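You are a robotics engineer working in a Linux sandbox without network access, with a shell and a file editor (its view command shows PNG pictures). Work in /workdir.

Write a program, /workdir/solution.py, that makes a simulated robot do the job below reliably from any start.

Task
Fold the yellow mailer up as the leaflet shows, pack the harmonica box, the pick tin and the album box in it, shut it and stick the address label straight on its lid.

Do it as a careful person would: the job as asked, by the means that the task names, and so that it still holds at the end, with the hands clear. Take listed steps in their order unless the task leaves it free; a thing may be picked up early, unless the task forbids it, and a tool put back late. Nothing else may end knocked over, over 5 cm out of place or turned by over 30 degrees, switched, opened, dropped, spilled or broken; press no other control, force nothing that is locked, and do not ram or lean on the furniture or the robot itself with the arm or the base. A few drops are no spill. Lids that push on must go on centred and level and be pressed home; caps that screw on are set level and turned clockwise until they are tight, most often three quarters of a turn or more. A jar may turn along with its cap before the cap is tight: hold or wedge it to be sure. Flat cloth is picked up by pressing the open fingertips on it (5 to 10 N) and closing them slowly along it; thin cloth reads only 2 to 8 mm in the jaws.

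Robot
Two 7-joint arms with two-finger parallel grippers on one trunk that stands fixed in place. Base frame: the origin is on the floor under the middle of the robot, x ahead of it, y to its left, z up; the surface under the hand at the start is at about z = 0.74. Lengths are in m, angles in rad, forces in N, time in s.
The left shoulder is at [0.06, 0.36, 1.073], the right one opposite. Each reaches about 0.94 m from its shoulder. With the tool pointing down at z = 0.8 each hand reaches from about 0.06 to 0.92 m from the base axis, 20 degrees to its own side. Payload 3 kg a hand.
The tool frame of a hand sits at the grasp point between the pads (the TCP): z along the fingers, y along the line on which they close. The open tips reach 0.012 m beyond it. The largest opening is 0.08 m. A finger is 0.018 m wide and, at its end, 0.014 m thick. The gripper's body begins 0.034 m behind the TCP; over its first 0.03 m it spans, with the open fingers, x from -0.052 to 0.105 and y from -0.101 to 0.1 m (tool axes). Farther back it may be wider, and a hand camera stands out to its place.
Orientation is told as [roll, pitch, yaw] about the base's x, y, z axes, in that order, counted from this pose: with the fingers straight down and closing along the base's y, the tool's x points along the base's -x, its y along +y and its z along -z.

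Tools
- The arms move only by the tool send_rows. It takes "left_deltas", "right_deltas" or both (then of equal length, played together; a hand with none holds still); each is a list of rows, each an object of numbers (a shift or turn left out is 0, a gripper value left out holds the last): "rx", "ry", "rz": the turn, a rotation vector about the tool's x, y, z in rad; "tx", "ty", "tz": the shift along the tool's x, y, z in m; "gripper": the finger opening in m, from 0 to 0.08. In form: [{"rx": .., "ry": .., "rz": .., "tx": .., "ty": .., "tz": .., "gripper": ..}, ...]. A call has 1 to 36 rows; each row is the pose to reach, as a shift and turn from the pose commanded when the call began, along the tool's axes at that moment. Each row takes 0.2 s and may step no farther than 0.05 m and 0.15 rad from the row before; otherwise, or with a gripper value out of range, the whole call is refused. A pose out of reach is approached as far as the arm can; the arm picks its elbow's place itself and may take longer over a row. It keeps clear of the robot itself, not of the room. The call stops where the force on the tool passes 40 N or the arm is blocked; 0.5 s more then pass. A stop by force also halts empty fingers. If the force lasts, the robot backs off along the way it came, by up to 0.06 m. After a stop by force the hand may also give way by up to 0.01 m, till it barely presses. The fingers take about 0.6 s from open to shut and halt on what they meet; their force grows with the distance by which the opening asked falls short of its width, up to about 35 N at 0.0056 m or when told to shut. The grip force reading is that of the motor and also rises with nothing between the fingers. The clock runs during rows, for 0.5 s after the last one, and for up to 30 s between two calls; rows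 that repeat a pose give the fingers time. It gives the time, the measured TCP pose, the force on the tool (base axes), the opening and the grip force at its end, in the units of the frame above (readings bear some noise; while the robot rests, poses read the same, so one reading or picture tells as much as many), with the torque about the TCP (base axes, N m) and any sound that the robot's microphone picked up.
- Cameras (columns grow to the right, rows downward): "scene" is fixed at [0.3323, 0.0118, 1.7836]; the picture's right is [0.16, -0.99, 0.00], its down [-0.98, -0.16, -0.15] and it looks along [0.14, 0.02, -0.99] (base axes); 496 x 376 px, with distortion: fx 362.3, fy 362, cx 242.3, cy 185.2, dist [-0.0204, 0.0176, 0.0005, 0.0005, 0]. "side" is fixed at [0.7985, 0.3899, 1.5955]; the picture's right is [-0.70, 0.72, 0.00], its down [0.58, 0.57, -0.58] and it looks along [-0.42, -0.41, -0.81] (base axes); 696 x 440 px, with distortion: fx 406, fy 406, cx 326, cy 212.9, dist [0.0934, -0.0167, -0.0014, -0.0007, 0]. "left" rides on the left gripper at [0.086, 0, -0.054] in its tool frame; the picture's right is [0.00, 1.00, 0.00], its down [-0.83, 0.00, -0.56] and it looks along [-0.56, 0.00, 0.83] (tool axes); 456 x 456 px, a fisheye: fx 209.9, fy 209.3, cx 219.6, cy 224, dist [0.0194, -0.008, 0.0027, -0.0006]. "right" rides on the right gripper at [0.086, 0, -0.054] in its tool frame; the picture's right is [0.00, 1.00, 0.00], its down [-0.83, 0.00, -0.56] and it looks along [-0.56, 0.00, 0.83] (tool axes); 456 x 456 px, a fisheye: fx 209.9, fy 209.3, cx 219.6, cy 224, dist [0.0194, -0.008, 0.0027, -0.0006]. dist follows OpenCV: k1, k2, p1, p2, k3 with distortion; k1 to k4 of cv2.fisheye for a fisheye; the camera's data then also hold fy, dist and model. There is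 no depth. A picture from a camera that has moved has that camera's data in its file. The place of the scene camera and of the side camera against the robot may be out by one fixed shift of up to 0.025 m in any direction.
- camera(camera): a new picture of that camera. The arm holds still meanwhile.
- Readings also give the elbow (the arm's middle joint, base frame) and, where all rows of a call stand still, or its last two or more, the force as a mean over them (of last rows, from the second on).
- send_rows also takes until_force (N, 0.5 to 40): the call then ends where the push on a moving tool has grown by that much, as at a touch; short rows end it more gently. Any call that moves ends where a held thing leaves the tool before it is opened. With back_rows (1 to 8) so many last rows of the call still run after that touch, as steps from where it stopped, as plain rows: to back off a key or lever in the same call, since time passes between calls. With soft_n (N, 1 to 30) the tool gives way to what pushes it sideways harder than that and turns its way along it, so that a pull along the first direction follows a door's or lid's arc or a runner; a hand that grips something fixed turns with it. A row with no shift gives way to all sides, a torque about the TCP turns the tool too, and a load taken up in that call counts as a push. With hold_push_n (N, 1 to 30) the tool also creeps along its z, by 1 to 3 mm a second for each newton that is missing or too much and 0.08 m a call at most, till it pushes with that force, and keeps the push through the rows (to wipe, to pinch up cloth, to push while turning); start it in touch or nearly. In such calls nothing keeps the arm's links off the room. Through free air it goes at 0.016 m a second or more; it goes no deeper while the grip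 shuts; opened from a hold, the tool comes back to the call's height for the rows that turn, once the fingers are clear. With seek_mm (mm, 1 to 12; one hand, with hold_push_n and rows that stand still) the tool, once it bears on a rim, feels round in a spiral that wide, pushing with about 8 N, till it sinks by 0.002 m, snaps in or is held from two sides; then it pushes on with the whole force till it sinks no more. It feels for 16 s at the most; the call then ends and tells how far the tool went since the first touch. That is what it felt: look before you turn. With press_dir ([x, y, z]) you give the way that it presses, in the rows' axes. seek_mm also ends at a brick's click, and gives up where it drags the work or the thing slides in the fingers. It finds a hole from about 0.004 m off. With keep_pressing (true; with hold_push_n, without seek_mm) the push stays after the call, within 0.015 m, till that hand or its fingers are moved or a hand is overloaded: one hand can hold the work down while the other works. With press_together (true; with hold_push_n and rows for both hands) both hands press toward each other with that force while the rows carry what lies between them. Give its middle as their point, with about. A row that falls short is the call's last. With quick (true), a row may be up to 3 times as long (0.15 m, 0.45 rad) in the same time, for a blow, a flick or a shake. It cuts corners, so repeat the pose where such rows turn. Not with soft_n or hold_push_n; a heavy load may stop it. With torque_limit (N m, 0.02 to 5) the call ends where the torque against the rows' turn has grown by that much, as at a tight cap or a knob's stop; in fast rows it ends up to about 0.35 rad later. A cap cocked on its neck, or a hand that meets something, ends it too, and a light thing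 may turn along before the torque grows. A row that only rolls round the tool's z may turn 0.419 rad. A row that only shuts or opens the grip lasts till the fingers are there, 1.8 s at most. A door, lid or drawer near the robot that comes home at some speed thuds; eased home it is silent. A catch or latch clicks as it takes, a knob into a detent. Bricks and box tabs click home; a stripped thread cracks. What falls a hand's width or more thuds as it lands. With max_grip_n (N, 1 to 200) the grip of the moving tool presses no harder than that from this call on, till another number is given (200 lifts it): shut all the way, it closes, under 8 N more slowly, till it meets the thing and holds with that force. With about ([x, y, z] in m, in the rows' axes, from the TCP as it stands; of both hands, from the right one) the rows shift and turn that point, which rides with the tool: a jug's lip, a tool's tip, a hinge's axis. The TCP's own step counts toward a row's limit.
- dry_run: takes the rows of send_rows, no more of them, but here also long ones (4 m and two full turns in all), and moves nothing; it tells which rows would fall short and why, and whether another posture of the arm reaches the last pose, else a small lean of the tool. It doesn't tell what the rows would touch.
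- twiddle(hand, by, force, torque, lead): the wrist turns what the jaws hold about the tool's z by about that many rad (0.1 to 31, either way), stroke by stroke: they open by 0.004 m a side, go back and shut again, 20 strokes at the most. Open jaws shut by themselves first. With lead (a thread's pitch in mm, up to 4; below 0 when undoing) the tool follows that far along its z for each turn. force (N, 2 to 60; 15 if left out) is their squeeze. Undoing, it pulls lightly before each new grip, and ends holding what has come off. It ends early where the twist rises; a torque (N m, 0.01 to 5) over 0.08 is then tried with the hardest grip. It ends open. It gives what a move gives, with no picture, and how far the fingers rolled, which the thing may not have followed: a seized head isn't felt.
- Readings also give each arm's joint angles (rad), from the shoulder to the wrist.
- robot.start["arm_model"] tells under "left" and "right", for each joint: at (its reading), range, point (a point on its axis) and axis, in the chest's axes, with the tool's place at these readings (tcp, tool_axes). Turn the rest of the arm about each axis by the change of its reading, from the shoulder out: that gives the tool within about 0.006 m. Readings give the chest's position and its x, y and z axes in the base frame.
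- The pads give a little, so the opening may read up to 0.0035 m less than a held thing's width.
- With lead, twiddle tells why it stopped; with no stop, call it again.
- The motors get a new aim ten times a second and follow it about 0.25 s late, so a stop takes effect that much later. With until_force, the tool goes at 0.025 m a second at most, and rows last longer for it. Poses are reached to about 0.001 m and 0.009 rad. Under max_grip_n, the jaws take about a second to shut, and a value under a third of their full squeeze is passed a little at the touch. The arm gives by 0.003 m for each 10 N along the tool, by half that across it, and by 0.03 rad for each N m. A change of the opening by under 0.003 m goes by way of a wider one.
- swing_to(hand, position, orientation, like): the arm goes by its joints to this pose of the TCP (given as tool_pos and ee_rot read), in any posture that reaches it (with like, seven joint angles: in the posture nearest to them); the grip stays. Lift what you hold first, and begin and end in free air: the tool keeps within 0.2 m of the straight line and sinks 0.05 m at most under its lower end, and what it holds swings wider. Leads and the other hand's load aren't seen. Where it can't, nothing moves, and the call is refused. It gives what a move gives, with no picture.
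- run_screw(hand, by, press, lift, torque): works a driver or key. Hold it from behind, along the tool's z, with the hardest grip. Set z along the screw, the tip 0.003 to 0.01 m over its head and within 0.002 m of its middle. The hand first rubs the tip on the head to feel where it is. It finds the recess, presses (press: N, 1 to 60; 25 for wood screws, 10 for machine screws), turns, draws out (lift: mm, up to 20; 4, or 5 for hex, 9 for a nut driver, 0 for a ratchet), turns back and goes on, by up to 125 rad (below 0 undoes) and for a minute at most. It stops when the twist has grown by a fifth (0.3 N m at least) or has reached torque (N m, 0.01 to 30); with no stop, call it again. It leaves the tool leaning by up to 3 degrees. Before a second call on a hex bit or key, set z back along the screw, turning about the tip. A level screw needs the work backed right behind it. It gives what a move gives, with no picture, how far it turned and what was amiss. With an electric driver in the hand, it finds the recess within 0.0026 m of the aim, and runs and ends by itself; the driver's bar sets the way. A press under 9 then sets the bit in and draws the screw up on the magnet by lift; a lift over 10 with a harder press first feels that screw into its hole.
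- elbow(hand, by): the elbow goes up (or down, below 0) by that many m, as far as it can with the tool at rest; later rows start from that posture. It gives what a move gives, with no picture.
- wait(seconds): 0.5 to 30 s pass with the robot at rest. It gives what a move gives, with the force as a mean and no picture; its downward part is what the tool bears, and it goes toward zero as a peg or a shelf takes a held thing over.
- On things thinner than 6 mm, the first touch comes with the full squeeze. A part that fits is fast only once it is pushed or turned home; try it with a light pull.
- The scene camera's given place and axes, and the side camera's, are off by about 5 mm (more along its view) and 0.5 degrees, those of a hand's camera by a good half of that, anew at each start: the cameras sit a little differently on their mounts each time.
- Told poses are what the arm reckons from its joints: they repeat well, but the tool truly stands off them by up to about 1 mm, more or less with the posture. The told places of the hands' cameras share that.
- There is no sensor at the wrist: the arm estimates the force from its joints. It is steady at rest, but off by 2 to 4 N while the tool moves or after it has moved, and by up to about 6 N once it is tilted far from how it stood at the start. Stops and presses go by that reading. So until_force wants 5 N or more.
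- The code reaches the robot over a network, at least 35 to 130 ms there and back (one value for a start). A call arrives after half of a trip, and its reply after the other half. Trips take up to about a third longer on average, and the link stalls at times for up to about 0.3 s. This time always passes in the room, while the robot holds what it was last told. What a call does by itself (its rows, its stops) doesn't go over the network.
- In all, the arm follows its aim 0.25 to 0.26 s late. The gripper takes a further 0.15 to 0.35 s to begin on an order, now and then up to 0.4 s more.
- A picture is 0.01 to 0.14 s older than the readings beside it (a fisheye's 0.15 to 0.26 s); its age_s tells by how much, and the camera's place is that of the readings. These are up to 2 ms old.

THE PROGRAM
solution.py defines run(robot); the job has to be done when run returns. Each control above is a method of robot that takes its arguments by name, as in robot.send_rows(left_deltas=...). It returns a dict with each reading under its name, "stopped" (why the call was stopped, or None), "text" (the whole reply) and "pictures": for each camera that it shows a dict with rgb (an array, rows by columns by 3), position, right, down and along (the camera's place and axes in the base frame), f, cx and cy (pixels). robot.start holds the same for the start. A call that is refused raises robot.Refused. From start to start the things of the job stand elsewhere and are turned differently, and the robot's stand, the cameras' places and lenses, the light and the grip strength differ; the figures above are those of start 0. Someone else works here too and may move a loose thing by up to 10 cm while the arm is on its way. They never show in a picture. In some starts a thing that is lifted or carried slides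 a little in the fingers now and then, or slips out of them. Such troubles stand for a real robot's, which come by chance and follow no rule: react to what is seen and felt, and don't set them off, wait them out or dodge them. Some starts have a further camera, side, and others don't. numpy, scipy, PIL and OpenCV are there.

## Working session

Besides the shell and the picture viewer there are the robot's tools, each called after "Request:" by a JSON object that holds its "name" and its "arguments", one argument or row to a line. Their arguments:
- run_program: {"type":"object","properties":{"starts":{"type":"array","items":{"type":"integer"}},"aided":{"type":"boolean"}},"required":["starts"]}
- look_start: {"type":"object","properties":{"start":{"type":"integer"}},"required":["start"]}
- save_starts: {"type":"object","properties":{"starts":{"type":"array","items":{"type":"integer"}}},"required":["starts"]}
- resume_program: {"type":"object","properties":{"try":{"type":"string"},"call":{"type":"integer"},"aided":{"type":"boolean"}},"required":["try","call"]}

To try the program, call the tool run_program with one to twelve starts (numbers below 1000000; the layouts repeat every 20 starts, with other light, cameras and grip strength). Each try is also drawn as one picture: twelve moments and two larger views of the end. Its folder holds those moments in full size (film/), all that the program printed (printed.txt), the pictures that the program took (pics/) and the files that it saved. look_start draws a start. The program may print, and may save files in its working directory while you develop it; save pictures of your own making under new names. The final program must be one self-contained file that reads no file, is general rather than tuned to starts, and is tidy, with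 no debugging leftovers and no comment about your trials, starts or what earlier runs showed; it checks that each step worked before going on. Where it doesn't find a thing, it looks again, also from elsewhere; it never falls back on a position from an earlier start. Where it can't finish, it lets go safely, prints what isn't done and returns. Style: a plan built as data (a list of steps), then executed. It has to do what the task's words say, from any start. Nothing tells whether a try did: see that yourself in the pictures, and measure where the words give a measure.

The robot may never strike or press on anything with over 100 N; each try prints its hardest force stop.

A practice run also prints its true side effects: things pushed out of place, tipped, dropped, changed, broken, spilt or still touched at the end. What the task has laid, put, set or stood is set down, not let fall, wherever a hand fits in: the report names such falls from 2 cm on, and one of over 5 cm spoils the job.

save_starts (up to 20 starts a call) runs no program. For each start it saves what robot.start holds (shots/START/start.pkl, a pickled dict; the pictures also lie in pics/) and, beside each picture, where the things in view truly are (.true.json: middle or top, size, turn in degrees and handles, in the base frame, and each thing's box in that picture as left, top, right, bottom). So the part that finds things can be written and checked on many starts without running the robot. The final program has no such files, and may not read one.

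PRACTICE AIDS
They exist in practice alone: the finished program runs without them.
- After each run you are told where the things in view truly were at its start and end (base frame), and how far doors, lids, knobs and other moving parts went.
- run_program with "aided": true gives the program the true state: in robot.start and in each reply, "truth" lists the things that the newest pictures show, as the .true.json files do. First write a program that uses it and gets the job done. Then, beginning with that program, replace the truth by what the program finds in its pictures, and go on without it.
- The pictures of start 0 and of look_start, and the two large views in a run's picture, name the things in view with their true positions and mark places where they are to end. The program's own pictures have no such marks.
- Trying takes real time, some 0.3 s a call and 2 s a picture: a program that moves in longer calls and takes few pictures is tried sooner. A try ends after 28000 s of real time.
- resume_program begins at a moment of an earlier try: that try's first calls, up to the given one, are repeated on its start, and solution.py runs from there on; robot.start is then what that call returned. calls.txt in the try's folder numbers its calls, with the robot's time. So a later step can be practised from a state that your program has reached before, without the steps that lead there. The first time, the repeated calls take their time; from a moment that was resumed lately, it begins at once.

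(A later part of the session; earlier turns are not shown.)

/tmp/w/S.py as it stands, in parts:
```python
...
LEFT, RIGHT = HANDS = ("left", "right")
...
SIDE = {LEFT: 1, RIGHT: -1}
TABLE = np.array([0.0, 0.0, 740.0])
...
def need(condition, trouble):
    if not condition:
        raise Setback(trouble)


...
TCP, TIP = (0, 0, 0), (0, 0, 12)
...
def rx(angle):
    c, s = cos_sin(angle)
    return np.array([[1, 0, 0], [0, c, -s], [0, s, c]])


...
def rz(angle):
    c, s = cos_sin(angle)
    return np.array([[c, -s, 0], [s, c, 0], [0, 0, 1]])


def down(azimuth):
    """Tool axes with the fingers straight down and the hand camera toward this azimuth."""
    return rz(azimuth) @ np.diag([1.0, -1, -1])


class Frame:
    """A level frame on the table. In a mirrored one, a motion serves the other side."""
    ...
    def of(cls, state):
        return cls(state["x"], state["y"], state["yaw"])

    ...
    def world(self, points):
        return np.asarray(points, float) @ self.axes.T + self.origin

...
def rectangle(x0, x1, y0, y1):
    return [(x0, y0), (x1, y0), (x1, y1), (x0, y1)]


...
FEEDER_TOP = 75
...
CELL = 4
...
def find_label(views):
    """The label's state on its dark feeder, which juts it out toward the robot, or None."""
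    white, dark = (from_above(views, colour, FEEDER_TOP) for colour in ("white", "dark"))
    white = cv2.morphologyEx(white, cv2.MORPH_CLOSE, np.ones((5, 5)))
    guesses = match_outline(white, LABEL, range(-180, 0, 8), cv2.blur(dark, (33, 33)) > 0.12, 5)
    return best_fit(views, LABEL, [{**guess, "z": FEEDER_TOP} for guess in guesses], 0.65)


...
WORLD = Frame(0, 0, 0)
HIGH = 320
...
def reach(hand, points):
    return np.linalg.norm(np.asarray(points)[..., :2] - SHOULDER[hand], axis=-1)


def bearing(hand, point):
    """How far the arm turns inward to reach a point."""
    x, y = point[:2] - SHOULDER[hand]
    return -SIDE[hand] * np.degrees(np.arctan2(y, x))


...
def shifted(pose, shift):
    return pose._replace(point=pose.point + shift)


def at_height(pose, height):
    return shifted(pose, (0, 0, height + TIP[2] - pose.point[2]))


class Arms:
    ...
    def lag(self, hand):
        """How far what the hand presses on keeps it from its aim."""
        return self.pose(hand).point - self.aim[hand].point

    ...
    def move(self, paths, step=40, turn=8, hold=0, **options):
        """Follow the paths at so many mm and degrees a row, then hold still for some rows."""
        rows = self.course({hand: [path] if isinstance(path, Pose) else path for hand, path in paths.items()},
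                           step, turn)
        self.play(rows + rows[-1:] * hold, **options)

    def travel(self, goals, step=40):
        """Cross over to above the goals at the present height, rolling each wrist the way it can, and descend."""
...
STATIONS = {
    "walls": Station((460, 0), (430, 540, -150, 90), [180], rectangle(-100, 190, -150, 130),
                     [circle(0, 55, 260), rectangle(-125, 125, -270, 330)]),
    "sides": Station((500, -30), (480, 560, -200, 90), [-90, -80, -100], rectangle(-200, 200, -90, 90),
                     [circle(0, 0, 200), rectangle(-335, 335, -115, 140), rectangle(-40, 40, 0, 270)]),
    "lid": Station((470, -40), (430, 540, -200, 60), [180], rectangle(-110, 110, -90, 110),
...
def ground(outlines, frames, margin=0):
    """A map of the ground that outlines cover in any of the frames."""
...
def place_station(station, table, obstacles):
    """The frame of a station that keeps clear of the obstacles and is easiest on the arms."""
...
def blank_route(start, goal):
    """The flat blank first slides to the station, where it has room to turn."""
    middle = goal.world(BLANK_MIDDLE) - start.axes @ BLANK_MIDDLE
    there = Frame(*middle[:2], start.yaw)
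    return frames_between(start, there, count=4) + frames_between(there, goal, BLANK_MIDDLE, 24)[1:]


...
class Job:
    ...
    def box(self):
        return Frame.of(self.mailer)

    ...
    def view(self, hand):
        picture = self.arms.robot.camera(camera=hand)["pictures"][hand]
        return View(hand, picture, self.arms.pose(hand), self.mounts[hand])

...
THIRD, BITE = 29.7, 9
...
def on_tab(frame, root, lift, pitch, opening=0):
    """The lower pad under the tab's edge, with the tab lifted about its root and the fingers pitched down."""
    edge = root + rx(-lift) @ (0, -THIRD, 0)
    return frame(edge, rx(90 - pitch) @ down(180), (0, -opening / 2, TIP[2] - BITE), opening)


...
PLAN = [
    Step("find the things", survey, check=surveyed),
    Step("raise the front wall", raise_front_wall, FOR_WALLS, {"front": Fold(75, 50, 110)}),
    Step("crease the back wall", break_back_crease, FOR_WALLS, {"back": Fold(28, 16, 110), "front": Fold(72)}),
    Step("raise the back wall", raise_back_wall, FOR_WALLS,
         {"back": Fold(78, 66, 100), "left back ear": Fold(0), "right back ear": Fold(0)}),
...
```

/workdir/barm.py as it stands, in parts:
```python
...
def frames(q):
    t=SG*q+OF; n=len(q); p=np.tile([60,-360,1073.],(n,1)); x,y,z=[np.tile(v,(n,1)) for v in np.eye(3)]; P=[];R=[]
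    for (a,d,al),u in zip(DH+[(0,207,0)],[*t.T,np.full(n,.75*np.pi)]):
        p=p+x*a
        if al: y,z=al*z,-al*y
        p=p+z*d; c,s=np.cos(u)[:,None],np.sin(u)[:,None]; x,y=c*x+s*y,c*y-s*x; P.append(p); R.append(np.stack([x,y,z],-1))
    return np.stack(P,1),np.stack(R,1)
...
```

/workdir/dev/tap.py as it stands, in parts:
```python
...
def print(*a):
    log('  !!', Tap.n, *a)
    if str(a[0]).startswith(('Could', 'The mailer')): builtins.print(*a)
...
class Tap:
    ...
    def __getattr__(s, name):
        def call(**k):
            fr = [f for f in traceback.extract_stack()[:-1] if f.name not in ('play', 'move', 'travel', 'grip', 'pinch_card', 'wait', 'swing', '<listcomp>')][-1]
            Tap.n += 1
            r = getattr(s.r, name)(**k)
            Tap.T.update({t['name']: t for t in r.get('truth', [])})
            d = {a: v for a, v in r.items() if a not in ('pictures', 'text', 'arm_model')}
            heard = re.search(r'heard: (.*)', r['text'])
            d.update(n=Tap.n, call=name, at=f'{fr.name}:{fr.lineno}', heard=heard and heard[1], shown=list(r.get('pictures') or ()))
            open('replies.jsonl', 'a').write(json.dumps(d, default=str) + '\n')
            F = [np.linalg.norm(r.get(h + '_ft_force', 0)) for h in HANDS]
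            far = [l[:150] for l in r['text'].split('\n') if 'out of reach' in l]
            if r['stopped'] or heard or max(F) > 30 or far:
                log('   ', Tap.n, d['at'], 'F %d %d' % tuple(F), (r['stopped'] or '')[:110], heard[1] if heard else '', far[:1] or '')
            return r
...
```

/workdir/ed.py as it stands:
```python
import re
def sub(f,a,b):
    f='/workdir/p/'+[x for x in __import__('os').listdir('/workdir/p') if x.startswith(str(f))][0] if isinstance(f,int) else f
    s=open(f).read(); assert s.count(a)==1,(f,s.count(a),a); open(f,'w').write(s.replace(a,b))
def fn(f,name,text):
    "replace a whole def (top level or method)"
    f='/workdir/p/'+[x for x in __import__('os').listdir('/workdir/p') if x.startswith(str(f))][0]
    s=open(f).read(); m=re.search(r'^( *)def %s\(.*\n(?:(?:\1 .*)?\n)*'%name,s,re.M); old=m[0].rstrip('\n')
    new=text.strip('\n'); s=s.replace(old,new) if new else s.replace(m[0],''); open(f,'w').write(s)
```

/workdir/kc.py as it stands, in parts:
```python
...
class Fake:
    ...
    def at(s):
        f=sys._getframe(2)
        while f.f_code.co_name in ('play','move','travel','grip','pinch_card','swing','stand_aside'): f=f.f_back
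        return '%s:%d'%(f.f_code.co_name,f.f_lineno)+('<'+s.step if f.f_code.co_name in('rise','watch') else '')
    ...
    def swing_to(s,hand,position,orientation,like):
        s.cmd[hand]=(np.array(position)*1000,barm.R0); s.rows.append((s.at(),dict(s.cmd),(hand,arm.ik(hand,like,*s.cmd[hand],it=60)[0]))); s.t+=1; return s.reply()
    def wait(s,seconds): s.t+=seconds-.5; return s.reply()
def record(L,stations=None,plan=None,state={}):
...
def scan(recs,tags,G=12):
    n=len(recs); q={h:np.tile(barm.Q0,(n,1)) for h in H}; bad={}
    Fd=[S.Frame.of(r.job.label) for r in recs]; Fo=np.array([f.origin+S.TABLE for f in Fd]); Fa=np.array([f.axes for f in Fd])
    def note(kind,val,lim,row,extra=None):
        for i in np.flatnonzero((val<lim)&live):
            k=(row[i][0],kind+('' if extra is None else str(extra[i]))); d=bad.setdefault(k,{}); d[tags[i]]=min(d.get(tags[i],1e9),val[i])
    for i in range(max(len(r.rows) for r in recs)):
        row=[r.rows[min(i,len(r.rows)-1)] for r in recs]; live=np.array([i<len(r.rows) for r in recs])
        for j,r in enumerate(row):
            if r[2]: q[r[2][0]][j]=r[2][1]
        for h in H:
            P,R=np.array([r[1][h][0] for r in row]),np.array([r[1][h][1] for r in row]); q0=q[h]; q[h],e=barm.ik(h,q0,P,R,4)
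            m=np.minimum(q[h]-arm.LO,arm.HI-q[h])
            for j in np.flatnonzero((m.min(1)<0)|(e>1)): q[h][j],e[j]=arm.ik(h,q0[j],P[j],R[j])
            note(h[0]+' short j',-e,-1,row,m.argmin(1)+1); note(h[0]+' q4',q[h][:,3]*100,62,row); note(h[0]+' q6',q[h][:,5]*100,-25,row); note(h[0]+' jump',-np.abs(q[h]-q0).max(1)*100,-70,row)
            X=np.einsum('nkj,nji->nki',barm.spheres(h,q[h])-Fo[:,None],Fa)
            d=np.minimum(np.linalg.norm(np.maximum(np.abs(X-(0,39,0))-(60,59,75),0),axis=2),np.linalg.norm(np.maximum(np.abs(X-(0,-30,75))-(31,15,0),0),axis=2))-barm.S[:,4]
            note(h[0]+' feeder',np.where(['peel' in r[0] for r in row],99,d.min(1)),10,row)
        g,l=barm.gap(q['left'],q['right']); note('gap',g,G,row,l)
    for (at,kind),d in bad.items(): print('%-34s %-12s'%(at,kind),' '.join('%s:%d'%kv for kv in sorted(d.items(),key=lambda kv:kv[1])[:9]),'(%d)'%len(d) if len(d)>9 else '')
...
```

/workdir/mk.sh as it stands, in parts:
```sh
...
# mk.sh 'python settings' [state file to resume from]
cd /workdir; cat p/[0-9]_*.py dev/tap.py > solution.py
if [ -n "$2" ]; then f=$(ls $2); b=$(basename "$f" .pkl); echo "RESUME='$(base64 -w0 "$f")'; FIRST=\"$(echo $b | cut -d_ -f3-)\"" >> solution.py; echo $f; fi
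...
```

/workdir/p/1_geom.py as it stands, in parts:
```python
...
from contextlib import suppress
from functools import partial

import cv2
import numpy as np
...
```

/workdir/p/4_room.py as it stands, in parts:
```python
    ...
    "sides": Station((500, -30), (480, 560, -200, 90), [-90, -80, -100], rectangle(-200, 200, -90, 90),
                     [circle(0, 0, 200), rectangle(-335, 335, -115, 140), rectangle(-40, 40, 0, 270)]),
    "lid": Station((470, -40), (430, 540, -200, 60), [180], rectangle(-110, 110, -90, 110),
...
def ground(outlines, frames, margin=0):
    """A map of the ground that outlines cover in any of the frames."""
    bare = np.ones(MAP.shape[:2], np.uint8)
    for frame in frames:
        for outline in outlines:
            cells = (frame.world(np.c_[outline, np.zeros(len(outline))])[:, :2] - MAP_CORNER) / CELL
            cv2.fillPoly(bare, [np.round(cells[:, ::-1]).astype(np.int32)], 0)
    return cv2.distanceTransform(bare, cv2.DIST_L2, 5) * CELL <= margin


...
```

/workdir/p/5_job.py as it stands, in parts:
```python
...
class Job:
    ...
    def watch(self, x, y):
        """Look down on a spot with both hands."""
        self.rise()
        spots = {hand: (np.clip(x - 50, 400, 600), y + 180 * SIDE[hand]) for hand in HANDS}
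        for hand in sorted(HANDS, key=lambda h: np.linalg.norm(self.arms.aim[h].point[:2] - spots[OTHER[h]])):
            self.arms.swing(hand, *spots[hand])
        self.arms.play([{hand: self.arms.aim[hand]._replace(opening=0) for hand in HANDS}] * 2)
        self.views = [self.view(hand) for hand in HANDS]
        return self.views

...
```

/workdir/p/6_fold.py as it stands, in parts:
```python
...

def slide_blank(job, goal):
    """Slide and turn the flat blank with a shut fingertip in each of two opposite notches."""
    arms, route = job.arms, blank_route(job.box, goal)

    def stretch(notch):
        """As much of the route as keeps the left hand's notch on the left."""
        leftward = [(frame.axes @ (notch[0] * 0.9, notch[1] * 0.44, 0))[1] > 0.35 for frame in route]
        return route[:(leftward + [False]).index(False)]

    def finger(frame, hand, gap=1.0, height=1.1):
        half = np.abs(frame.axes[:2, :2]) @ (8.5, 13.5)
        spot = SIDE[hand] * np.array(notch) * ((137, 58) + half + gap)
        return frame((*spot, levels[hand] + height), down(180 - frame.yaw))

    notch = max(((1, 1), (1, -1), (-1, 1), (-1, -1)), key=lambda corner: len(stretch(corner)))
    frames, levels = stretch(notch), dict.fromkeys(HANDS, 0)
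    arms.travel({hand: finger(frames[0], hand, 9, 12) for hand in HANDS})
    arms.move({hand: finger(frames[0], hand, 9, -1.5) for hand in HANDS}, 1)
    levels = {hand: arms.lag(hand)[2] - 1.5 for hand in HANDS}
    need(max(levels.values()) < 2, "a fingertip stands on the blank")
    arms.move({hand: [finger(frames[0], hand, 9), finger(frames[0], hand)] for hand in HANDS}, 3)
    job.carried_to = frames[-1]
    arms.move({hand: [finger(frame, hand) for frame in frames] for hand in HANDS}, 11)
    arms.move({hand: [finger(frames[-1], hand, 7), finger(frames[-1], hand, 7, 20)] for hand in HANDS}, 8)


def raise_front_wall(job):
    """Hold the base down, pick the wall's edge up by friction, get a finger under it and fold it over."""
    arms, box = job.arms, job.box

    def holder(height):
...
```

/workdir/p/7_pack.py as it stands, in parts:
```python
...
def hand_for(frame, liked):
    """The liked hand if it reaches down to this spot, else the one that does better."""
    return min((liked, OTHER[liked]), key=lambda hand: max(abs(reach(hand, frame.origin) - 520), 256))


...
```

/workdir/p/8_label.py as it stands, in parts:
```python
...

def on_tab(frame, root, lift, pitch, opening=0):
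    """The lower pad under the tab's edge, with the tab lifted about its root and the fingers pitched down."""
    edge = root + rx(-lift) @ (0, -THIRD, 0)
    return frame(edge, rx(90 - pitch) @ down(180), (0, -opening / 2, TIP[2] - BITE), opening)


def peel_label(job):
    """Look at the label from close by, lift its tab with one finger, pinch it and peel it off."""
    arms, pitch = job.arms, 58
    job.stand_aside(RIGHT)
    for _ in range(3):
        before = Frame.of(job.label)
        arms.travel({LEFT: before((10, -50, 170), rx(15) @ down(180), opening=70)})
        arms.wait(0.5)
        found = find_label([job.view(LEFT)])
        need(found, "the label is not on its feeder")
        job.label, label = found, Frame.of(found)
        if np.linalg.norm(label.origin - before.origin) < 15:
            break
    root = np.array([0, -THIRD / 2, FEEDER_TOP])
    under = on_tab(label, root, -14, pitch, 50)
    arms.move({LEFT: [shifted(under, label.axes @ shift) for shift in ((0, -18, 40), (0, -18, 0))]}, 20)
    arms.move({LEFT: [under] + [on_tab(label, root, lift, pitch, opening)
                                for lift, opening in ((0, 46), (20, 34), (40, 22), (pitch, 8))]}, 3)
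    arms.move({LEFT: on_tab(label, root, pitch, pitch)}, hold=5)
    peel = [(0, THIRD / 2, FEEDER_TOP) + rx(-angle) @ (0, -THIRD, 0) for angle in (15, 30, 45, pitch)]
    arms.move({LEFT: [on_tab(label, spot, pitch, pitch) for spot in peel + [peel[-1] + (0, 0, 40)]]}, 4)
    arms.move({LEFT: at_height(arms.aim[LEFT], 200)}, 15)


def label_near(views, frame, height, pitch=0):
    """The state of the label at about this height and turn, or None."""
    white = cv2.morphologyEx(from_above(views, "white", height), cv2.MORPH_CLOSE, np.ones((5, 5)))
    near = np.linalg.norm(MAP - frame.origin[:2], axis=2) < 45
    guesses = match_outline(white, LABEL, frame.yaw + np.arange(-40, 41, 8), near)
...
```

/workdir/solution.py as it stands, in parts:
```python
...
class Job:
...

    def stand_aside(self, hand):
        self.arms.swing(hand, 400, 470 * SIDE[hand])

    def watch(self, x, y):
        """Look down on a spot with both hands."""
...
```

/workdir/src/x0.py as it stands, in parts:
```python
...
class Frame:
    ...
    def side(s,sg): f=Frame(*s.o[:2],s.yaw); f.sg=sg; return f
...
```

View /workdir/v/m.png

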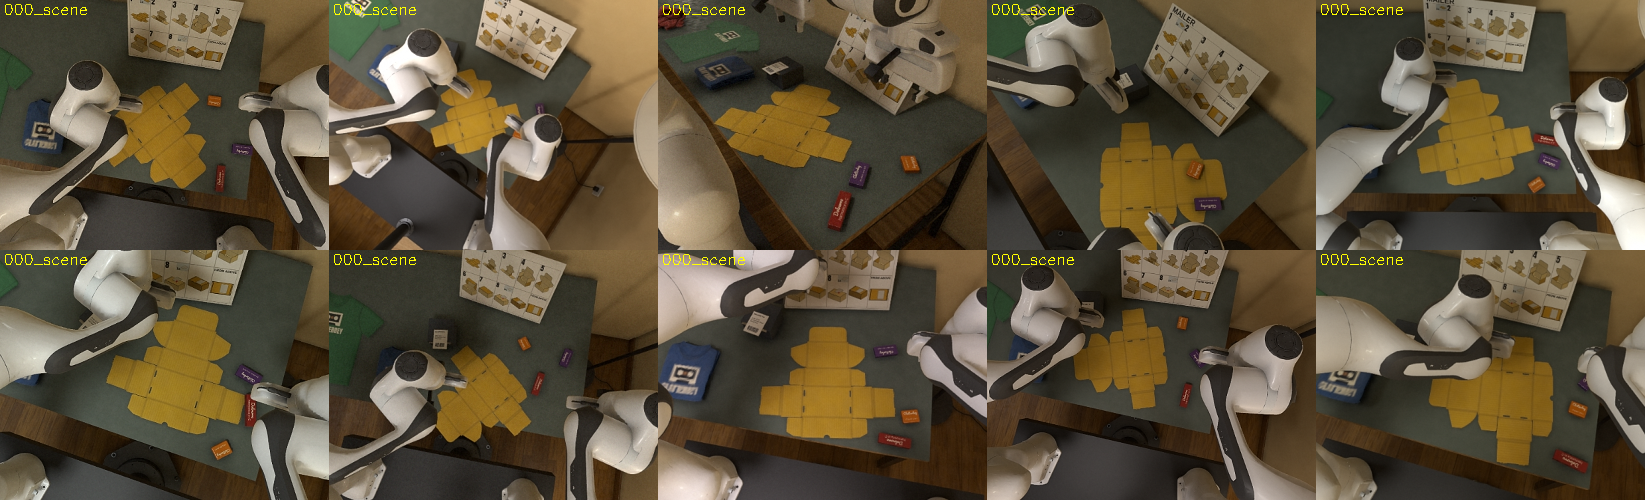

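```bash
cd /workdir && cat > /tmp/w/po.py <<'EOF'
import sys; sys.path.insert(0,'/workdir')
from kc import *
rng=np.random.default_rng(0)
def sols(h,p,R,n=400):
    q=rng.uniform(arm.LO,arm.HI,(n,7)); q[:,0]=rng.uniform(-1.5,1.5,n); q[:,2]=rng.uniform(-1.5,1.5,n)
    q,e=barm.ik(h,q,np.tile(p,(n,1)),np.tile(R,(n,1,1)),40); m=np.minimum(q-arm.LO,arm.HI-q).min(1); el=barm.frames(q)[0][:,3]
    k=(e<1)&(m>0)&(el[:,2]>1100)&(el[:,1]<-200); q,m,el=q[k],m[k],el[k]; out=[]
    for i in np.argsort(-m):
        if all(np.linalg.norm(el[i]-el[j])>110 or abs(q[i,4]-q[j,4])>1.5 for j in out): out.append(i); print('    m%.2f'%m[i],q[i],el[i].astype(int))
if __name__=='__main__':
  print([(L,int(v[2]['x']),int(v[2]['y']),int(v[2]['yaw'])) for L,v in seen.items()])
  for flip in (0,180):
    for nm,F,p,z in (('peel0',S.Frame(527,345,-90),58,75),('peel',S.Frame(690,300,-102),58,75),('peel',S.Frame(620,150,-60),58,75),('stick',S.Frame(448,-40,180),32,78)):
        P=S.on_tab(F,np.array([0,-15,z]),p,p); print(flip,nm); sols('left',P.point+S.TABLE,P.axes@S.rz(flip))
EOF
python3 /tmp/w/po.py
```

```text
[(0, 527, 345, -89), (1, 634, 344, -70), (2, 541, 222, -86), (3, 693, 309, -101), (4, 586, 275, -104), (5, 684, 321, -65), (6, 598, 300, -65), (7, 594, 294, -113), (8, 645, 380, -62), (9, 637, 313, -70), (10, 673, 129, -81), (11, 662, 320, -102), (12, 602, 349, -101), (13, 661, 278, -90), (14, 700, 292, -78), (15, 691, 288, -80), (16, 672, 337, -64), (17, 601, 265, -58), (18, 578, 394, -89), (19, 527, 344, -89)]
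0 peel0
    m0.48 [ 1.96 -0.39 -2.13  2.55 -2.38  0.25  0.48] [ 184 -481 1349]
    m0.38 [ 1.56 -0.85 -1.84  2.66 -2.19  0.61 -0.04] [ 137 -611 1266]
    m0.33 [ 1.44 -1.21 -1.8   2.71 -2.21  0.9  -0.28] [  99 -670 1167]
    m0.16 [ 1.34  0.45 -1.07  2.56  2.37  0.25 -3.49] [ 170 -208 1340]
    m0.03 [ 0.12  0.27 -0.07  2.86  0.02 -0.55 -1.53] [ 224 -345 1354]
0 peel
    m0.90 [-0.97  0.83  0.94  2.13 -1.83  0.34 -0.41] [ 264 -542 1250]
    m0.57 [-0.46  0.58  0.38  2.07 -1.78 -0.   -0.19] [ 286 -439 1294]
    m0.50 [ 0.81  0.6  -0.62  2.12  1.81  0.25 -3.15] [ 255 -223 1295]
    m0.44 [-1.25  1.29  1.27  2.18 -1.99  0.77 -0.62] [ 233 -629 1137]
    m0.33 [-0.14  0.5   0.22  2.34  0.03 -0.24 -1.78] [ 282 -372 1311]
    m0.19 [ 0.05  0.53  0.2   2.03  1.84 -0.1  -3.46] [ 288 -332 1305]
0 peel
    m0.87 [-0.4   0.64  0.9   2.17 -1.56  0.88  0.55] [ 296 -389 1296]
    m0.85 [ 0.27  0.43  0.17  2.18 -1.27  0.54  0.49] [ 253 -292 1327]
    m0.69 [-0.69  1.04  1.27  2.18 -1.82  1.27  0.51] [ 330 -479 1211]
    m0.29 [-0.78  1.44  1.44  2.21 -2.06  1.6   0.4 ] [ 340 -524 1103]
0 stick
    m0.45 [-0.72  1.22  0.97  2.43 -0.98 -0.13 -2.33] [ 340 -513 1137]
    m0.31 [-0.57  1.2   0.94  2.03 -2.51 -0.26 -0.69] [ 358 -472 1141]
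    m0.31 [-0.63  1.32  1.27  2.04  2.46 -0.26  0.68] [ 358 -481 1127]
    m0.21 [-0.55  0.87  1.16  2.34  1.58  0.18  1.87] [ 323 -432 1250]
    m0.15 [-0.2   0.53  0.78  2.35  1.74  0.53  1.92] [ 277 -344 1315]
    m0.06 [ 0.61  0.38 -0.04  2.37  1.88  0.86  2.02] [ 220 -252 1336]
    m0.01 [-0.73  1.21  1.25  2.5   0.54 -0.15 -3.64] [ 339 -503 1160]
180 peel0
    m0.48 [ 1.33  0.44 -1.06  2.55  2.38  0.24 -0.36] [ 171 -210 1341]
    m0.48 [ 1.94 -0.39 -2.11  2.56 -2.37  0.25 -2.68] [ 183 -484 1348]
    m0.39 [-1.57  0.81  1.29  2.65 -2.2   0.59 -3.16] [ 140 -604 1273]
    m0.19 [-1.72  1.27  1.34  2.71 -2.22  0.95 -3.46] [  92 -676 1147]
    m0.03 [ 0.14  0.27 -0.09  2.86  0.02 -0.55  1.61] [ 224 -344 1354]
180 peel
    m0.90 [ 0.92  0.65 -0.74  2.13  1.83  0.32  0.03] [ 249 -202 1287]
    m0.53 [ 0.17  0.51  0.07  2.06  1.79 -0.04 -0.22] [ 282 -315 1307]
    m0.46 [-0.26  0.56  0.16  2.03 -1.85 -0.1  -3.19] [ 292 -407 1297]
    m0.33 [-0.12  0.5   0.18  2.34 -0.06 -0.24  1.44] [ 282 -371 1311]
    m0.12 [-0.93  0.79  0.89  2.12 -1.82  0.3  -3.53] [ 267 -530 1258]
180 peel
    m0.87 [-0.41  0.64  0.91  2.17 -1.56  0.88 -2.59] [ 297 -391 1295]
    m0.85 [ 0.28  0.42  0.16  2.18 -1.27  0.53 -2.65] [ 252 -291 1327]
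    m0.70 [-0.68  1.02  1.26  2.18 -1.81  1.25 -2.63] [ 329 -476 1215]
    m0.28 [-0.78  1.45  1.44  2.21 -2.07  1.61 -2.74] [ 340 -524 1100]
180 stick
    m0.70 [-0.54  0.86  1.15  2.34  1.59  0.19 -1.28] [ 322 -430 1253]
    m0.69 [-0.22  0.54  0.81  2.35  1.74  0.52 -1.22] [ 279 -348 1314]
    m0.66 [ 0.57  0.38  0.    2.37  1.87  0.84 -1.13] [ 223 -256 1336]
    m0.47 [-0.73  1.26  0.96  2.39 -1.2  -0.1   1.01] [ 340 -519 1126]
    m0.44 [-0.71  1.2   1.3   2.43  0.96 -0.13 -0.87] [ 341 -495 1167]
    m0.32 [-0.63  1.31  1.25  2.03  2.54 -0.26 -2.55] [ 358 -480 1128]
```

```bash
cd /workdir && python3 - <<'EOF'
from ed import *
fn(3,'swing','''
    def swing(self, hand, pose, posture):
        """Go by the joints to a pose, in about this posture turned toward it."""
        like = np.array(posture) + np.radians([bearing(hand, pose.point)] + [0] * 6)
        self.reading = self.robot.swing_to(
            hand=hand, position=((pose.point + TABLE) / 1000).tolist(), like=like.tolist(),
            orientation=Rotation.from_matrix(pose.axes @ down(180)).as_euler("xyz").tolist())
        self.aim[hand] = (self.pose(hand) if self.reading["stopped"] else pose)._replace(opening=self.aim[hand].opening)
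        need(not self.reading["stopped"], self.reading["stopped"])

    def stand(self, hand, x, y):
        """Go high over a spot, with the elbow up and the camera toward the robot."""
        pose = WORLD((x, y, HIGH), down(180))
        if not np.allclose(pose.point, self.aim[hand].point):
            self.swing(hand, pose, (0, -0.35, 0, 2.45, 0, 1.05, 0))
''')
fn(5,'stand_aside','''
    def stand_aside(self, hand):
        self.arms.stand(hand, 300, 660 * SIDE[hand])
''')
sub(5,"self.arms.swing(hand, *spots[hand])","self.arms.stand(hand, *spots[hand])")
sub(4,"cv2.distanceTransform(bare, cv2.DIST_L2, 5) * CELL <= margin","cv2.distanceTransform(bare, cv2.DIST_L2, 5) <= margin / CELL")
sub(4,"rectangle(-335, 335, -115, 140),","rectangle(-335, 335, -115, 140), rectangle(-375, 375, -50, 40),\n                     ")
sub(7,"max(abs(reach(hand, frame.origin) - 520), 256)","max(abs(reach(hand, frame.origin) - 530), 240)")
fn(6,'slide_blank','''
def slide_blank(job, goal):
    """Slide and turn the flat blank with a shut fingertip in each of two opposite notches."""
    arms, route, levels = job.arms, blank_route(job.box, goal), dict.fromkeys(HANDS, 0)

    def stretch(notch):
        """As much of the route as keeps the left hand's notch on the left."""
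        return list(takewhile(lambda frame: (frame.axes @ notch)[1] > 56, route))

    def merit(notch):
        spots = {hand: job.box.world(SIDE[hand] * notch) for hand in HANDS}
        bodies = ground([rectangle(-30, 30, -112, 112)], [Frame(x, y, 0) for x, y, _ in spots.values()])
        strain = (bodies & job.obstacles).sum() + sum(max(0, reach(*spot) - 720) for spot in spots.items())
        return len(stretch(notch)) > 4, -strain, len(stretch(notch))

    def finger(frame, hand, gap=1.0, height=1.1):
        spot = (137, 58) + np.abs(frame.axes[:2, :2]) @ (8.5, 13.5) + gap
        return frame((*(SIDE[hand] * np.sign(notch[:2]) * spot), levels[hand] + height), down(180 - frame.yaw))

    notch = max((np.array([x, y, 0]) for x in (148, -148) for y in (71, -71)), key=merit)
    frames = stretch(notch)
    arms.travel({hand: finger(frames[0], hand, 9, 8) for hand in HANDS})
    arms.move({hand: finger(frames[0], hand, 9, -1.5) for hand in HANDS}, 1)
    levels.update({hand: arms.lag(hand)[2] - 1.5 for hand in HANDS})
    need(max(levels.values()) < 2, "a fingertip stands on the blank")
    arms.move({hand: [finger(frames[0], hand, 9), finger(frames[0], hand)] for hand in HANDS}, 3)
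    job.carried_to = frames[-1]
    arms.move({hand: [finger(frame, hand) for frame in frames] for hand in HANDS}, 11)
    arms.move({hand: [finger(frames[-1], hand, 7), finger(frames[-1], hand, 7, 20)] for hand in HANDS}, 8)
''')
sub(1,"from functools import partial\n","from functools import partial\nfrom itertools import takewhile\n")
fn(8,'on_tab','''
def on_tab(frame, root, lift, pitch, opening=0):
    """The lower pad under the tab's edge, with the tab lifted about its root and the fingers pitched down."""
    edge = root + rx(-lift) @ (0, -THIRD, 0)
    return frame(edge, rx(90 - pitch) @ down(0), (0, opening / 2, TIP[2] - BITE), opening)
''')
fn(8,'peel_label','''
def peel_label(job):
    """Look at the label from close by, lift its tab with one finger, pinch it and peel it off."""
    arms, pitch = job.arms, 45
    job.stand_aside(RIGHT)
    for _ in range(3):
        before = Frame.of(job.label)
        arms.travel({LEFT: before((0, 15, 170), down(-90))})
        arms.wait(0.5)
        found = find_label([job.view(LEFT)])
        need(found, "the label is not on its feeder")
        job.label, label = found, Frame.of(found)
        if np.linalg.norm(label.origin - before.origin) < 15:
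            break
    root = np.array([0, -THIRD / 2, FEEDER_TOP])
    under = on_tab(label, root, -14, pitch, 36)
    # Fingers that point away from the robot need the forearm rolled over and the elbow to one side.
    way = np.sign(-90 - label.yaw - bearing(LEFT, label.origin) + 12)
    arms.move({LEFT: at_height(arms.aim[LEFT], 240)})
    arms.swing(LEFT, at_height(under, 220), (1.2 * way, 0.5, -1.1 * way, 2.4, 2.3 * way, 0.3, 1.1 * way - 1.5))
    arms.move({LEFT: [shifted(under, label.axes @ shift) for shift in ((0, -18, 40), (0, -18, 0))]}, 20)
    arms.move({LEFT: [under] + [on_tab(label, root, lift, pitch, opening)
                                for lift, opening in ((0, 34), (20, 24), (pitch, 8))]}, 3)
    arms.move({LEFT: on_tab(label, root, pitch, pitch)}, hold=5)
    peel = [(0, THIRD / 2, FEEDER_TOP) + rx(-angle) @ (0, -THIRD, 0) for angle in (15, 30, pitch)]
    arms.move({LEFT: [on_tab(label, spot, pitch, pitch) for spot in peel + [peel[-1] + (0, 5, 40)]]}, 4)
    arms.move({LEFT: at_height(arms.aim[LEFT], 260)}, 15)
''')
sub(8,"    peel_label(job)\n","    peel_label(job)\n    arms.stand(LEFT, *place.world((0, -100, 0))[:2])\n    arms.stand(RIGHT, *place.world((0, 260, 0))[:2])\n")
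sub('kc.py',"s.cmd[hand]=(np.array(position)*1000,barm.R0)","s.cmd[hand]=(np.array(position)*1000,Rot.from_euler('xyz',orientation).as_matrix()@barm.R0)")
sub('kc.py',"'swing','stand_aside'","'swing','stand','stand_aside'")
sub('kc.py',"62,row); note(h[0]+' q6',q[h][:,5]*100,-25,row); note(h[0]+' jump',-np.abs(q[h]-q0).max(1)*100,-70,row)","62,row); note(h[0]+' lim j',np.minimum(q[h]-arm.LO,arm.HI-q[h]).min(1)*100,6,row,m.argmin(1)+1); note(h[0]+' jump',-np.abs(q[h]-q0).max(1)*100,-145,row)")
sub('dev/tap.py',"'swing', ","'swing', 'stand', ")
EOF
python3 kc.py; cat > /tmp/w/k1.py <<'EOF'
import sys; sys.path.insert(0,'/workdir')
from kc import *
for L,(tb,it,lb,ob) in seen.items(): print(L,[(int(f.x),int(f.y),f.yaw) for f in [S.place_station(v,tb,ob) for v in S.STATIONS.values()]],end='; ')
EOF
python3 /tmp/w/k1.py
```

```text
sim s 974 calls 403
pick_up:1244                       r lim j4     2:3 18:4 14:4 
pick_up:1248                       r lim j4     18:5 14:5 2:5 
clear_the_way:1279                 r lim j4     14:3 
clear_the_way:1281                 r lim j4     14:5 
rise:769<make room                 r lim j4     14:1 
slide_blank:880                    l feeder     14:-11 
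slide_blank:884                    l feeder     14:-5 
slide_blank:886                    l feeder     14:9 
pick_up:1235                       gap52        4:-40 17:-11 6:-6 
pick_up:1244                       gap52        4:-34 17:-8 6:-7 
pick_up:1235                       gap82        4:11 
pick_up:1245                       gap52        4:-3 6:5 17:10 
pick_up:1248                       gap52        4:-23 6:-4 17:-1 
clear_the_way:1279                 gap52        4:-9 6:8 
raise_front_wall:907               gap55        10:-2 
raise_front_wall:908               gap55        10:0 
raise_front_wall:909               gap55        10:2 
raise_front_wall:913               gap55        10:4 
raise_front_wall:916               gap55        10:-8 
raise_front_wall:919               gap55        10:3 
slide_blank:880                    l lim j4     6:0 12:0 8:4 
slide_blank:886                    r lim j4     2:3 4:3 17:5 
slide_blank:887                    r lim j4     2:1 
rise:769<bring the                 r lim j4     2:0 4:0 17:2 
rise:769<bring the                 r jump       2:-167 
clear_the_way:1279                 r lim j3     12:2 
clear_the_way:1281                 r lim j3     12:1 
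rise:769<make room                 r lim j3     12:2 
take_front_middle:1009             l q4         10:49 
raise_front_wall:919               l lim j6     1:1 
hold_side_chain:955                l lim j7     9:0 6:0 18:0 16:0 1:0 7:0 2:0 12:1 13:1 (19)
hold_side_chain:956                l lim j7     2:0 7:1 19:1 8:2 15:2 3:2 5:2 14:2 13:2 (19)
hold_side_chain:957                l lim j7     4:0 13:0 12:0 8:0 15:0 3:0 5:0 14:0 11:0 (19)
raise_back_wall:969                l lim j7     4:0 13:0 12:0 8:0 15:0 3:0 5:0 14:0 11:0 (19)
raise_back_wall:970                l lim j7     4:0 13:0 12:0 8:0 15:0 3:0 5:0 14:0 11:0 (19)
raise_back_wall:972                l lim j7     4:0 13:0 12:0 8:0 15:0 3:0 5:0 14:0 11:0 (19)
raise_back_wall:974                l lim j7     4:0 13:0 12:0 8:0 15:0 3:0 5:0 14:0 11:0 (19)
hold_side_chain:955                l jump       9:-147 
hold_side_chain:955                r lim j7     1:0 5:0 14:0 3:0 8:0 15:0 16:1 18:1 
hold_side_chain:956                r lim j7     15:2 8:2 3:2 14:2 5:2 1:2 16:3 18:3 
hold_side_chain:957                r lim j7     15:0 8:0 3:0 14:0 5:0 1:0 16:0 18:0 
square_front_wall:984              r lim j7     15:0 8:0 3:0 14:0 5:0 1:0 16:0 18:0 
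square_front_wall:985              r lim j7     15:0 8:0 3:0 14:0 5:0 1:0 16:0 18:0 
square_front_wall:986              r lim j7     15:0 8:0 3:0 14:0 5:0 1:0 16:0 18:0 
square_front_wall:988              r lim j7     15:0 8:0 3:0 14:0 5:0 1:0 16:0 18:0 
hold_side_chain:955                r lim j4     2:0 10:2 4:2 17:5 
rise:769<the front wall            r lim j4     2:0 10:2 4:2 17:5 
roll_side:1110                     gap85        2:-5 4:2 10:3 17:5 
roll_side:1114                     gap85        2:-5 4:2 10:3 17:5 
roll_side:1120                     gap85        2:5 
take_front_middle:1009             gap65        2:6 
rise:769<d and its flap            gap65        2:3 10:10 
pick_up:1244                       l lim j4     19:5 
shut_lid:1199                      gap88        2:11 4:11 17:11 7:11 10:11 6:11 13:11 11:11 9:11 (20)
peel_label:1359                    l lim j5     0:0 19:0 
peel_label:1360                    l lim j5     0:2 19:2 
peel_label:1365                    l lim j5     18:0 4:1 
0 [(460, -24, 180), (484, -124, -90), (472, -40, 180)]; 1 [(476, -4, 180), (484, -40, -80), (468, -40, 180)]; 2 [(460, -148, 180), (480, -200, -80), (472, -136, 180)]; 3 [(476, 0, 180), (500, -32, -80), (472, -40, 180)]; 4 [(432, -80, 180), (480, -164, -80), (460, -84, 180)]; 5 [(476, 0, 180), (500, -32, -80), (472, -40, 180)]; 6 [(432, -40, 180), (496, -132, -90), (468, -56, 180)]; 7 [(476, -80, 180), (480, -152, -90), (452, -72, 180)]; 8 [(476, 0, 180), (492, -36, -90), (472, -40, 180)]; 9 [(452, -4, 180), (480, -48, -80), (468, -40, 180)]; 10 [(524, -148, 180), (496, -168, -80), (444, -60, 180)]; 11 [(476, -8, 180), (496, -32, -80), (468, -40, 180)]; 12 [(456, -8, 180), (488, -84, -90), (472, -40, 180)]; 13 [(476, -44, 180), (488, -32, -80), (460, -44, 180)]; 14 [(476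, 0, 180), (480, -32, -90), (472, -40, 180)]; 15 [(476, 0, 180), (500, -32, -80), (472, -40, 180)]; 16 [(480, 0, 180), (480, -48, -90), (472, -40, 180)]; 17 [(432, -68, 180), (480, -152, -80), (448, -80, 180)]; 18 [(480, 0, 180), (488, -40, -90), (472, -40, 180)]; 19 [(456, -32, 180), (480, -124, -90), (468, -40, 180)]; 
```

```bash
cd /workdir && grep -E "^ *(193|194|195)\b" runs/031_start3/calls.txt | cut -c1-300; cat > /tmp/w/k2.py <<'EOF'
import sys; sys.path.insert(0,'/workdir'); sys.path.insert(0,'/tmp/w')
from kc import *; from po import sols
print(sorted((int(S.reach('right',S.Frame.of(i).origin)),L,int(i['x']),int(i['y']),int(i['yaw'])) for L,v in seen.items() for i in v[1].values())[:12])
for r in (220,250):
  for az in (0,90,270):
    P=S.WORLD((60+r,-360,5),S.down(az)); print(r,az); sols('right',P.point+S.TABLE,P.axes)
recs=[];tags=[]
for x in (450,480,520):
  for y in (-200,-160,-120):
    for yaw in (-80,-90,-100,-110):
        F=S.Frame(x,y,yaw); tags.append('%d/%d/%d'%(x,-y,-yaw))
        recs.append(record(3,dict(sides=F),[s._replace(needs=()) for s in S.PLAN[5:12]],dict(x=x,y=y,yaw=yaw,front=92,back=70)))
scan(recs,tags)
EOF
python3 /tmp/w/k2.py
```

```text
193 484.9 s camera
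194 490.3 s send_rows
195 494.3 s swing_to
[(231, 4, 268, -259, 125), (249, 19, 301, -297, 80), (250, 17, 283, -246, 53), (269, 0, 305, -248, 2), (271, 12, 279, -199, 88), (275, 6, 326, -286, 64), (292, 2, 348, -407, 33), (298, 18, 321, -216, 88), (306, 4, 362, -315, 68), (309, 7, 343, -235, 135), (310, 9, 315, -184, 87), (323, 13, 376, -292, 27)]
220 0
    m0.29 [ 0.09  0.35  0.11  2.74  2.57 -0.07  0.76] [ 243 -333 1342]
    m0.27 [-0.15  0.34 -0.11  2.77 -2.42 -0.05 -0.97] [ 238 -395 1344]
    m0.12 [-2.12 -0.35  2.57  2.92  1.93  0.2   1.69] [ 187 -234 1346]
    m0.12 [-1.1   0.36  0.63  2.92 -1.92  0.23 -1.71] [ 182 -493 1344]
    m0.06 [-1.67  0.65  1.04  2.97 -1.89  0.58 -1.94] [ 108 -589 1299]
    m0.03 [-1.91  0.94  1.11  3.01 -1.93  0.88 -2.07] [  37 -645 1230]
    m0.01 [ 0.79  0.56 -0.98  3.03 -1.15 -0.5  -2.15] [ 254 -262 1316]
220 90
    m0.30 [-0.1   0.35 -0.11  2.74 -2.54 -0.07 -2.37] [ 242 -387 1342]
    m0.29 [ 0.11  0.34  0.11  2.75  2.52 -0.06 -0.73] [ 241 -330 1342]
    m0.12 [ 1.05  0.35 -0.59  2.92  1.93  0.21  0.12] [ 186 -232 1345]
    m0.11 [-1.17  0.38  0.69  2.93 -1.91  0.25 -3.31] [ 176 -502 1342]
    m0.05 [-1.77  0.76  1.08  2.99 -1.9   0.7  -3.56] [  81 -614 1275]
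    m0.01 [-0.78  0.55  0.97  3.03  1.15 -0.49  0.59] [ 253 -455 1318]
220 270
    m0.28 [-0.13  0.34 -0.11  2.76 -2.47 -0.06  0.67] [ 240 -392 1343]
    m0.20 [ 0.36  0.31 -0.02  2.83  2.16  0.01 -3.39] [ 224 -299 1348]
    m0.12 [-1.07  0.36  0.6   2.92 -1.93  0.21 -0.13] [ 185 -489 1345]
    m0.07 [ 1.53 -0.6  -2.14  2.97 -1.88  0.52 -0.34] [ 120 -577 1309]
    m0.02 [-0.83  0.61  1.01  3.01  1.19 -0.55 -2.61] [ 257 -472 1307]
    m0.02 [-1.96  1.02  1.11  3.01 -1.95  0.96 -0.53] [  18 -654 1208]
    m0.01 [-2.37 -0.54  2.17  3.03 -1.14 -0.49 -0.6 ] [ 253 -266 1319]
250 0
    m0.38 [ 0.03  0.38 -0.22  2.66 -2.47 -0.13 -0.85] [ 253 -373 1335]
    m0.37 [-0.02  0.38  0.24  2.67  2.42 -0.13  0.91] [ 252 -345 1336]
    m0.17 [-0.93  0.35  0.52  2.87 -1.76  0.18 -1.81] [ 198 -476 1344]
    m0.16 [ 1.06  0.38 -0.63  2.87  1.76  0.23  1.83] [ 190 -228 1341]
    m0.14 [ 1.64 -0.59 -2.16  2.9  -1.78  0.5  -1.94] [ 142 -568 1310]
    m0.11 [-1.79  0.93  1.13  2.93 -1.85  0.85 -2.05] [  72 -643 1234]
    m0.08 [-2.36 -0.59  2.16  2.89 -1.37 -0.49 -1.91] [ 260 -258 1310]
    m0.08 [-2.    1.3   1.13  2.96 -1.96  1.22 -2.18] [  -2 -676 1125]
250 90
    m0.37 [ 0.03  0.38 -0.23  2.67 -2.43 -0.13 -2.47] [ 252 -374 1336]
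    m0.34 [-0.02  0.37  0.25  2.69  2.32 -0.13 -0.54] [ 250 -342 1337]
    m0.17 [ 0.93  0.35 -0.52  2.87  1.76  0.17  0.24] [ 198 -243 1344]
    m0.16 [-1.05  0.38  0.62  2.87 -1.76  0.22 -3.4 ] [ 191 -490 1342]
    m0.10 [ 2.38 -0.57 -2.17  2.9   1.37 -0.48  0.35] [ 259 -456 1312]
    m0.04 [ 1.38 -0.88 -2.02  2.92 -1.84  0.8  -3.61] [  82 -635 1247]
250 270
    m0.37 [ 0.03  0.38 -0.23  2.67 -2.44 -0.13  0.68] [ 252 -374 1336]
    m0.26 [ 0.08  0.34  0.22  2.77  2.01 -0.08 -3.29] [ 239 -327 1343]
    m0.17 [-0.93  0.35  0.52  2.87 -1.76  0.18 -0.24] [ 198 -477 1344]
    m0.13 [-1.57  0.64  1.02  2.9  -1.79  0.55 -0.39] [ 131 -583 1300]
    m0.11 [-1.83  0.99  1.13  2.93 -1.86  0.91 -0.5 ] [  60 -652 1218]
    m0.08 [-2.01  1.31  1.13  2.96 -1.96  1.24 -0.61] [  -6 -676 1118]
    m0.04 [ 0.82  0.63 -1.01  2.89 -1.38 -0.53 -0.32] [ 262 -246 1302]
    m0.01 [ 0.36  0.32 -0.57  3.03 -0.82 -0.23 -0.94] [ 231 -342 1350]
take_front_corner:997              r lim j4     450/200/110:0 450/160/110:2 450/200/100:5 
rise:769< the left ears            r lim j4     450/200/110:1 450/160/110:3 
fold_ears:1044                     r lim j4     450/200/100:0 450/200/90:0 450/160/100:0 450/120/100:0 450/200/110:0 450/160/110:0 480/200/110:0 480/160/110:0 450/160/90:0 (14)
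fold_ears:1045                     r lim j4     450/160/100:0 450/120/110:0 480/200/110:0 450/200/110:0 450/120/100:0 450/200/90:0 480/160/110:0 450/160/90:0 480/200/100:1 (14)
fold_ears:1044                     r short j4   450/200/110:-2 
fold_ears:1046                     r lim j4     450/120/110:0 480/200/110:0 450/160/100:0 450/120/100:1 480/160/110:1 450/200/110:3 480/200/100:4 450/200/90:4 450/160/90:5 (10)
fold_ears:1046                     gap55        450/200/110:-48 450/160/110:-35 450/160/100:-10 450/200/100:1 450/120/110:9 480/200/110:9 
fold_ears:1048                     gap55        450/200/110:-44 450/160/110:-30 450/160/100:2 
fold_ears:1049                     gap55        450/200/110:0 
fold_ears:1054                     r lim j1     450/160/110:0 
rise:769<the right ears            r lim j1     450/160/110:0 450/200/100:1 
watch:779<the right ears           r lim j1     450/160/110:0 450/200/100:1 
roll_side:1097                     l feeder     520/120/110:1 
roll_side:1099                     l feeder     520/120/110:1 
rise:769<left side wall            l lim j1     450/120/80:0 
watch:779<left side wall           l lim j1     450/120/80:0 
take_flap:1067                     l short j4   520/200/110:-1 
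take_flap:1067                     l q4         520/200/110:58 
roll_side:1096                     r lim j4     450/120/110:0 450/160/110:0 480/120/110:3 
roll_side:1097                     r lim j4     450/120/110:0 450/160/110:1 480/120/110:3 
roll_side:1104                     l short j4   520/200/110:-12 
roll_side:1104                     l q4         520/200/110:26 
roll_side:1105                     l short j4   520/200/110:-12 
roll_side:1105                     l q4         520/200/110:26 
roll_side:1107                     l short j4   520/200/110:-12 
roll_side:1107                     l q4         520/200/110:26 
roll_side:1110                     gap85        450/200/80:-8 480/200/80:-5 520/200/80:-2 450/160/80:0 480/160/80:3 520/160/80:6 450/200/90:7 450/120/80:10 480/200/90:10 
roll_side:1114                     gap85        450/200/80:-9 480/200/80:-5 520/200/80:0 450/160/80:0 480/160/80:3 450/200/90:4 520/160/80:8 450/120/80:9 480/200/90:9 
roll_side:1110                     l short j4   520/200/110:-93 
roll_side:1110                     l q4         520/200/110:10 
roll_side:1110                     l lim j4     520/200/110:0 
roll_side:1120                     gap85        450/200/80:1 480/200/80:5 520/200/80:9 450/160/80:11 
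roll_side:1110                     gap55        520/200/110:-28 
roll_side:1114                     l short j4   520/200/110:-93 
roll_side:1114                     l q4         520/200/110:10 
roll_side:1114                     l lim j4     520/200/110:0 
roll_side:1114                     gap55        520/200/110:-29 
roll_side:1120                     l short j4   520/200/110:-62 
roll_side:1120                     l q4         520/200/110:10 
roll_side:1120                     l lim j4     520/200/110:0 
roll_side:1120                     gap55        520/200/110:9 
roll_side:1121                     l short j4   520/200/110:-47 
roll_side:1121                     l q4         520/200/110:10 
roll_side:1121                     l lim j4     520/200/110:0 
roll_side:1121                     r lim j4     450/120/110:0 450/160/110:1 450/200/110:1 
rise:769<ight side wall            r lim j4     450/120/110:3 450/160/110:4 450/200/110:4 
rise:769<ight side wall            l short j4   520/200/110:-40 
rise:769<ight side wall            l q4         520/200/110:10 
rise:769<ight side wall            l lim j4     520/200/110:0 
fold_wing:1135                     r lim j4     450/120/110:0 450/160/110:0 450/200/110:3 480/120/110:4 
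fold_wing:1139                     r lim j4     450/120/110:0 450/160/110:0 450/200/110:3 480/120/110:4 
rise:769<the right wing            r lim j4     450/120/110:1 450/160/110:1 480/120/110:4 450/200/110:5 
take_front_middle:1009             gap65        450/200/80:6 480/200/80:6 520/200/80:6 
rise:769<d and its flap            gap65        520/200/80:-1 480/200/80:3 450/200/80:8 520/160/80:10 
```

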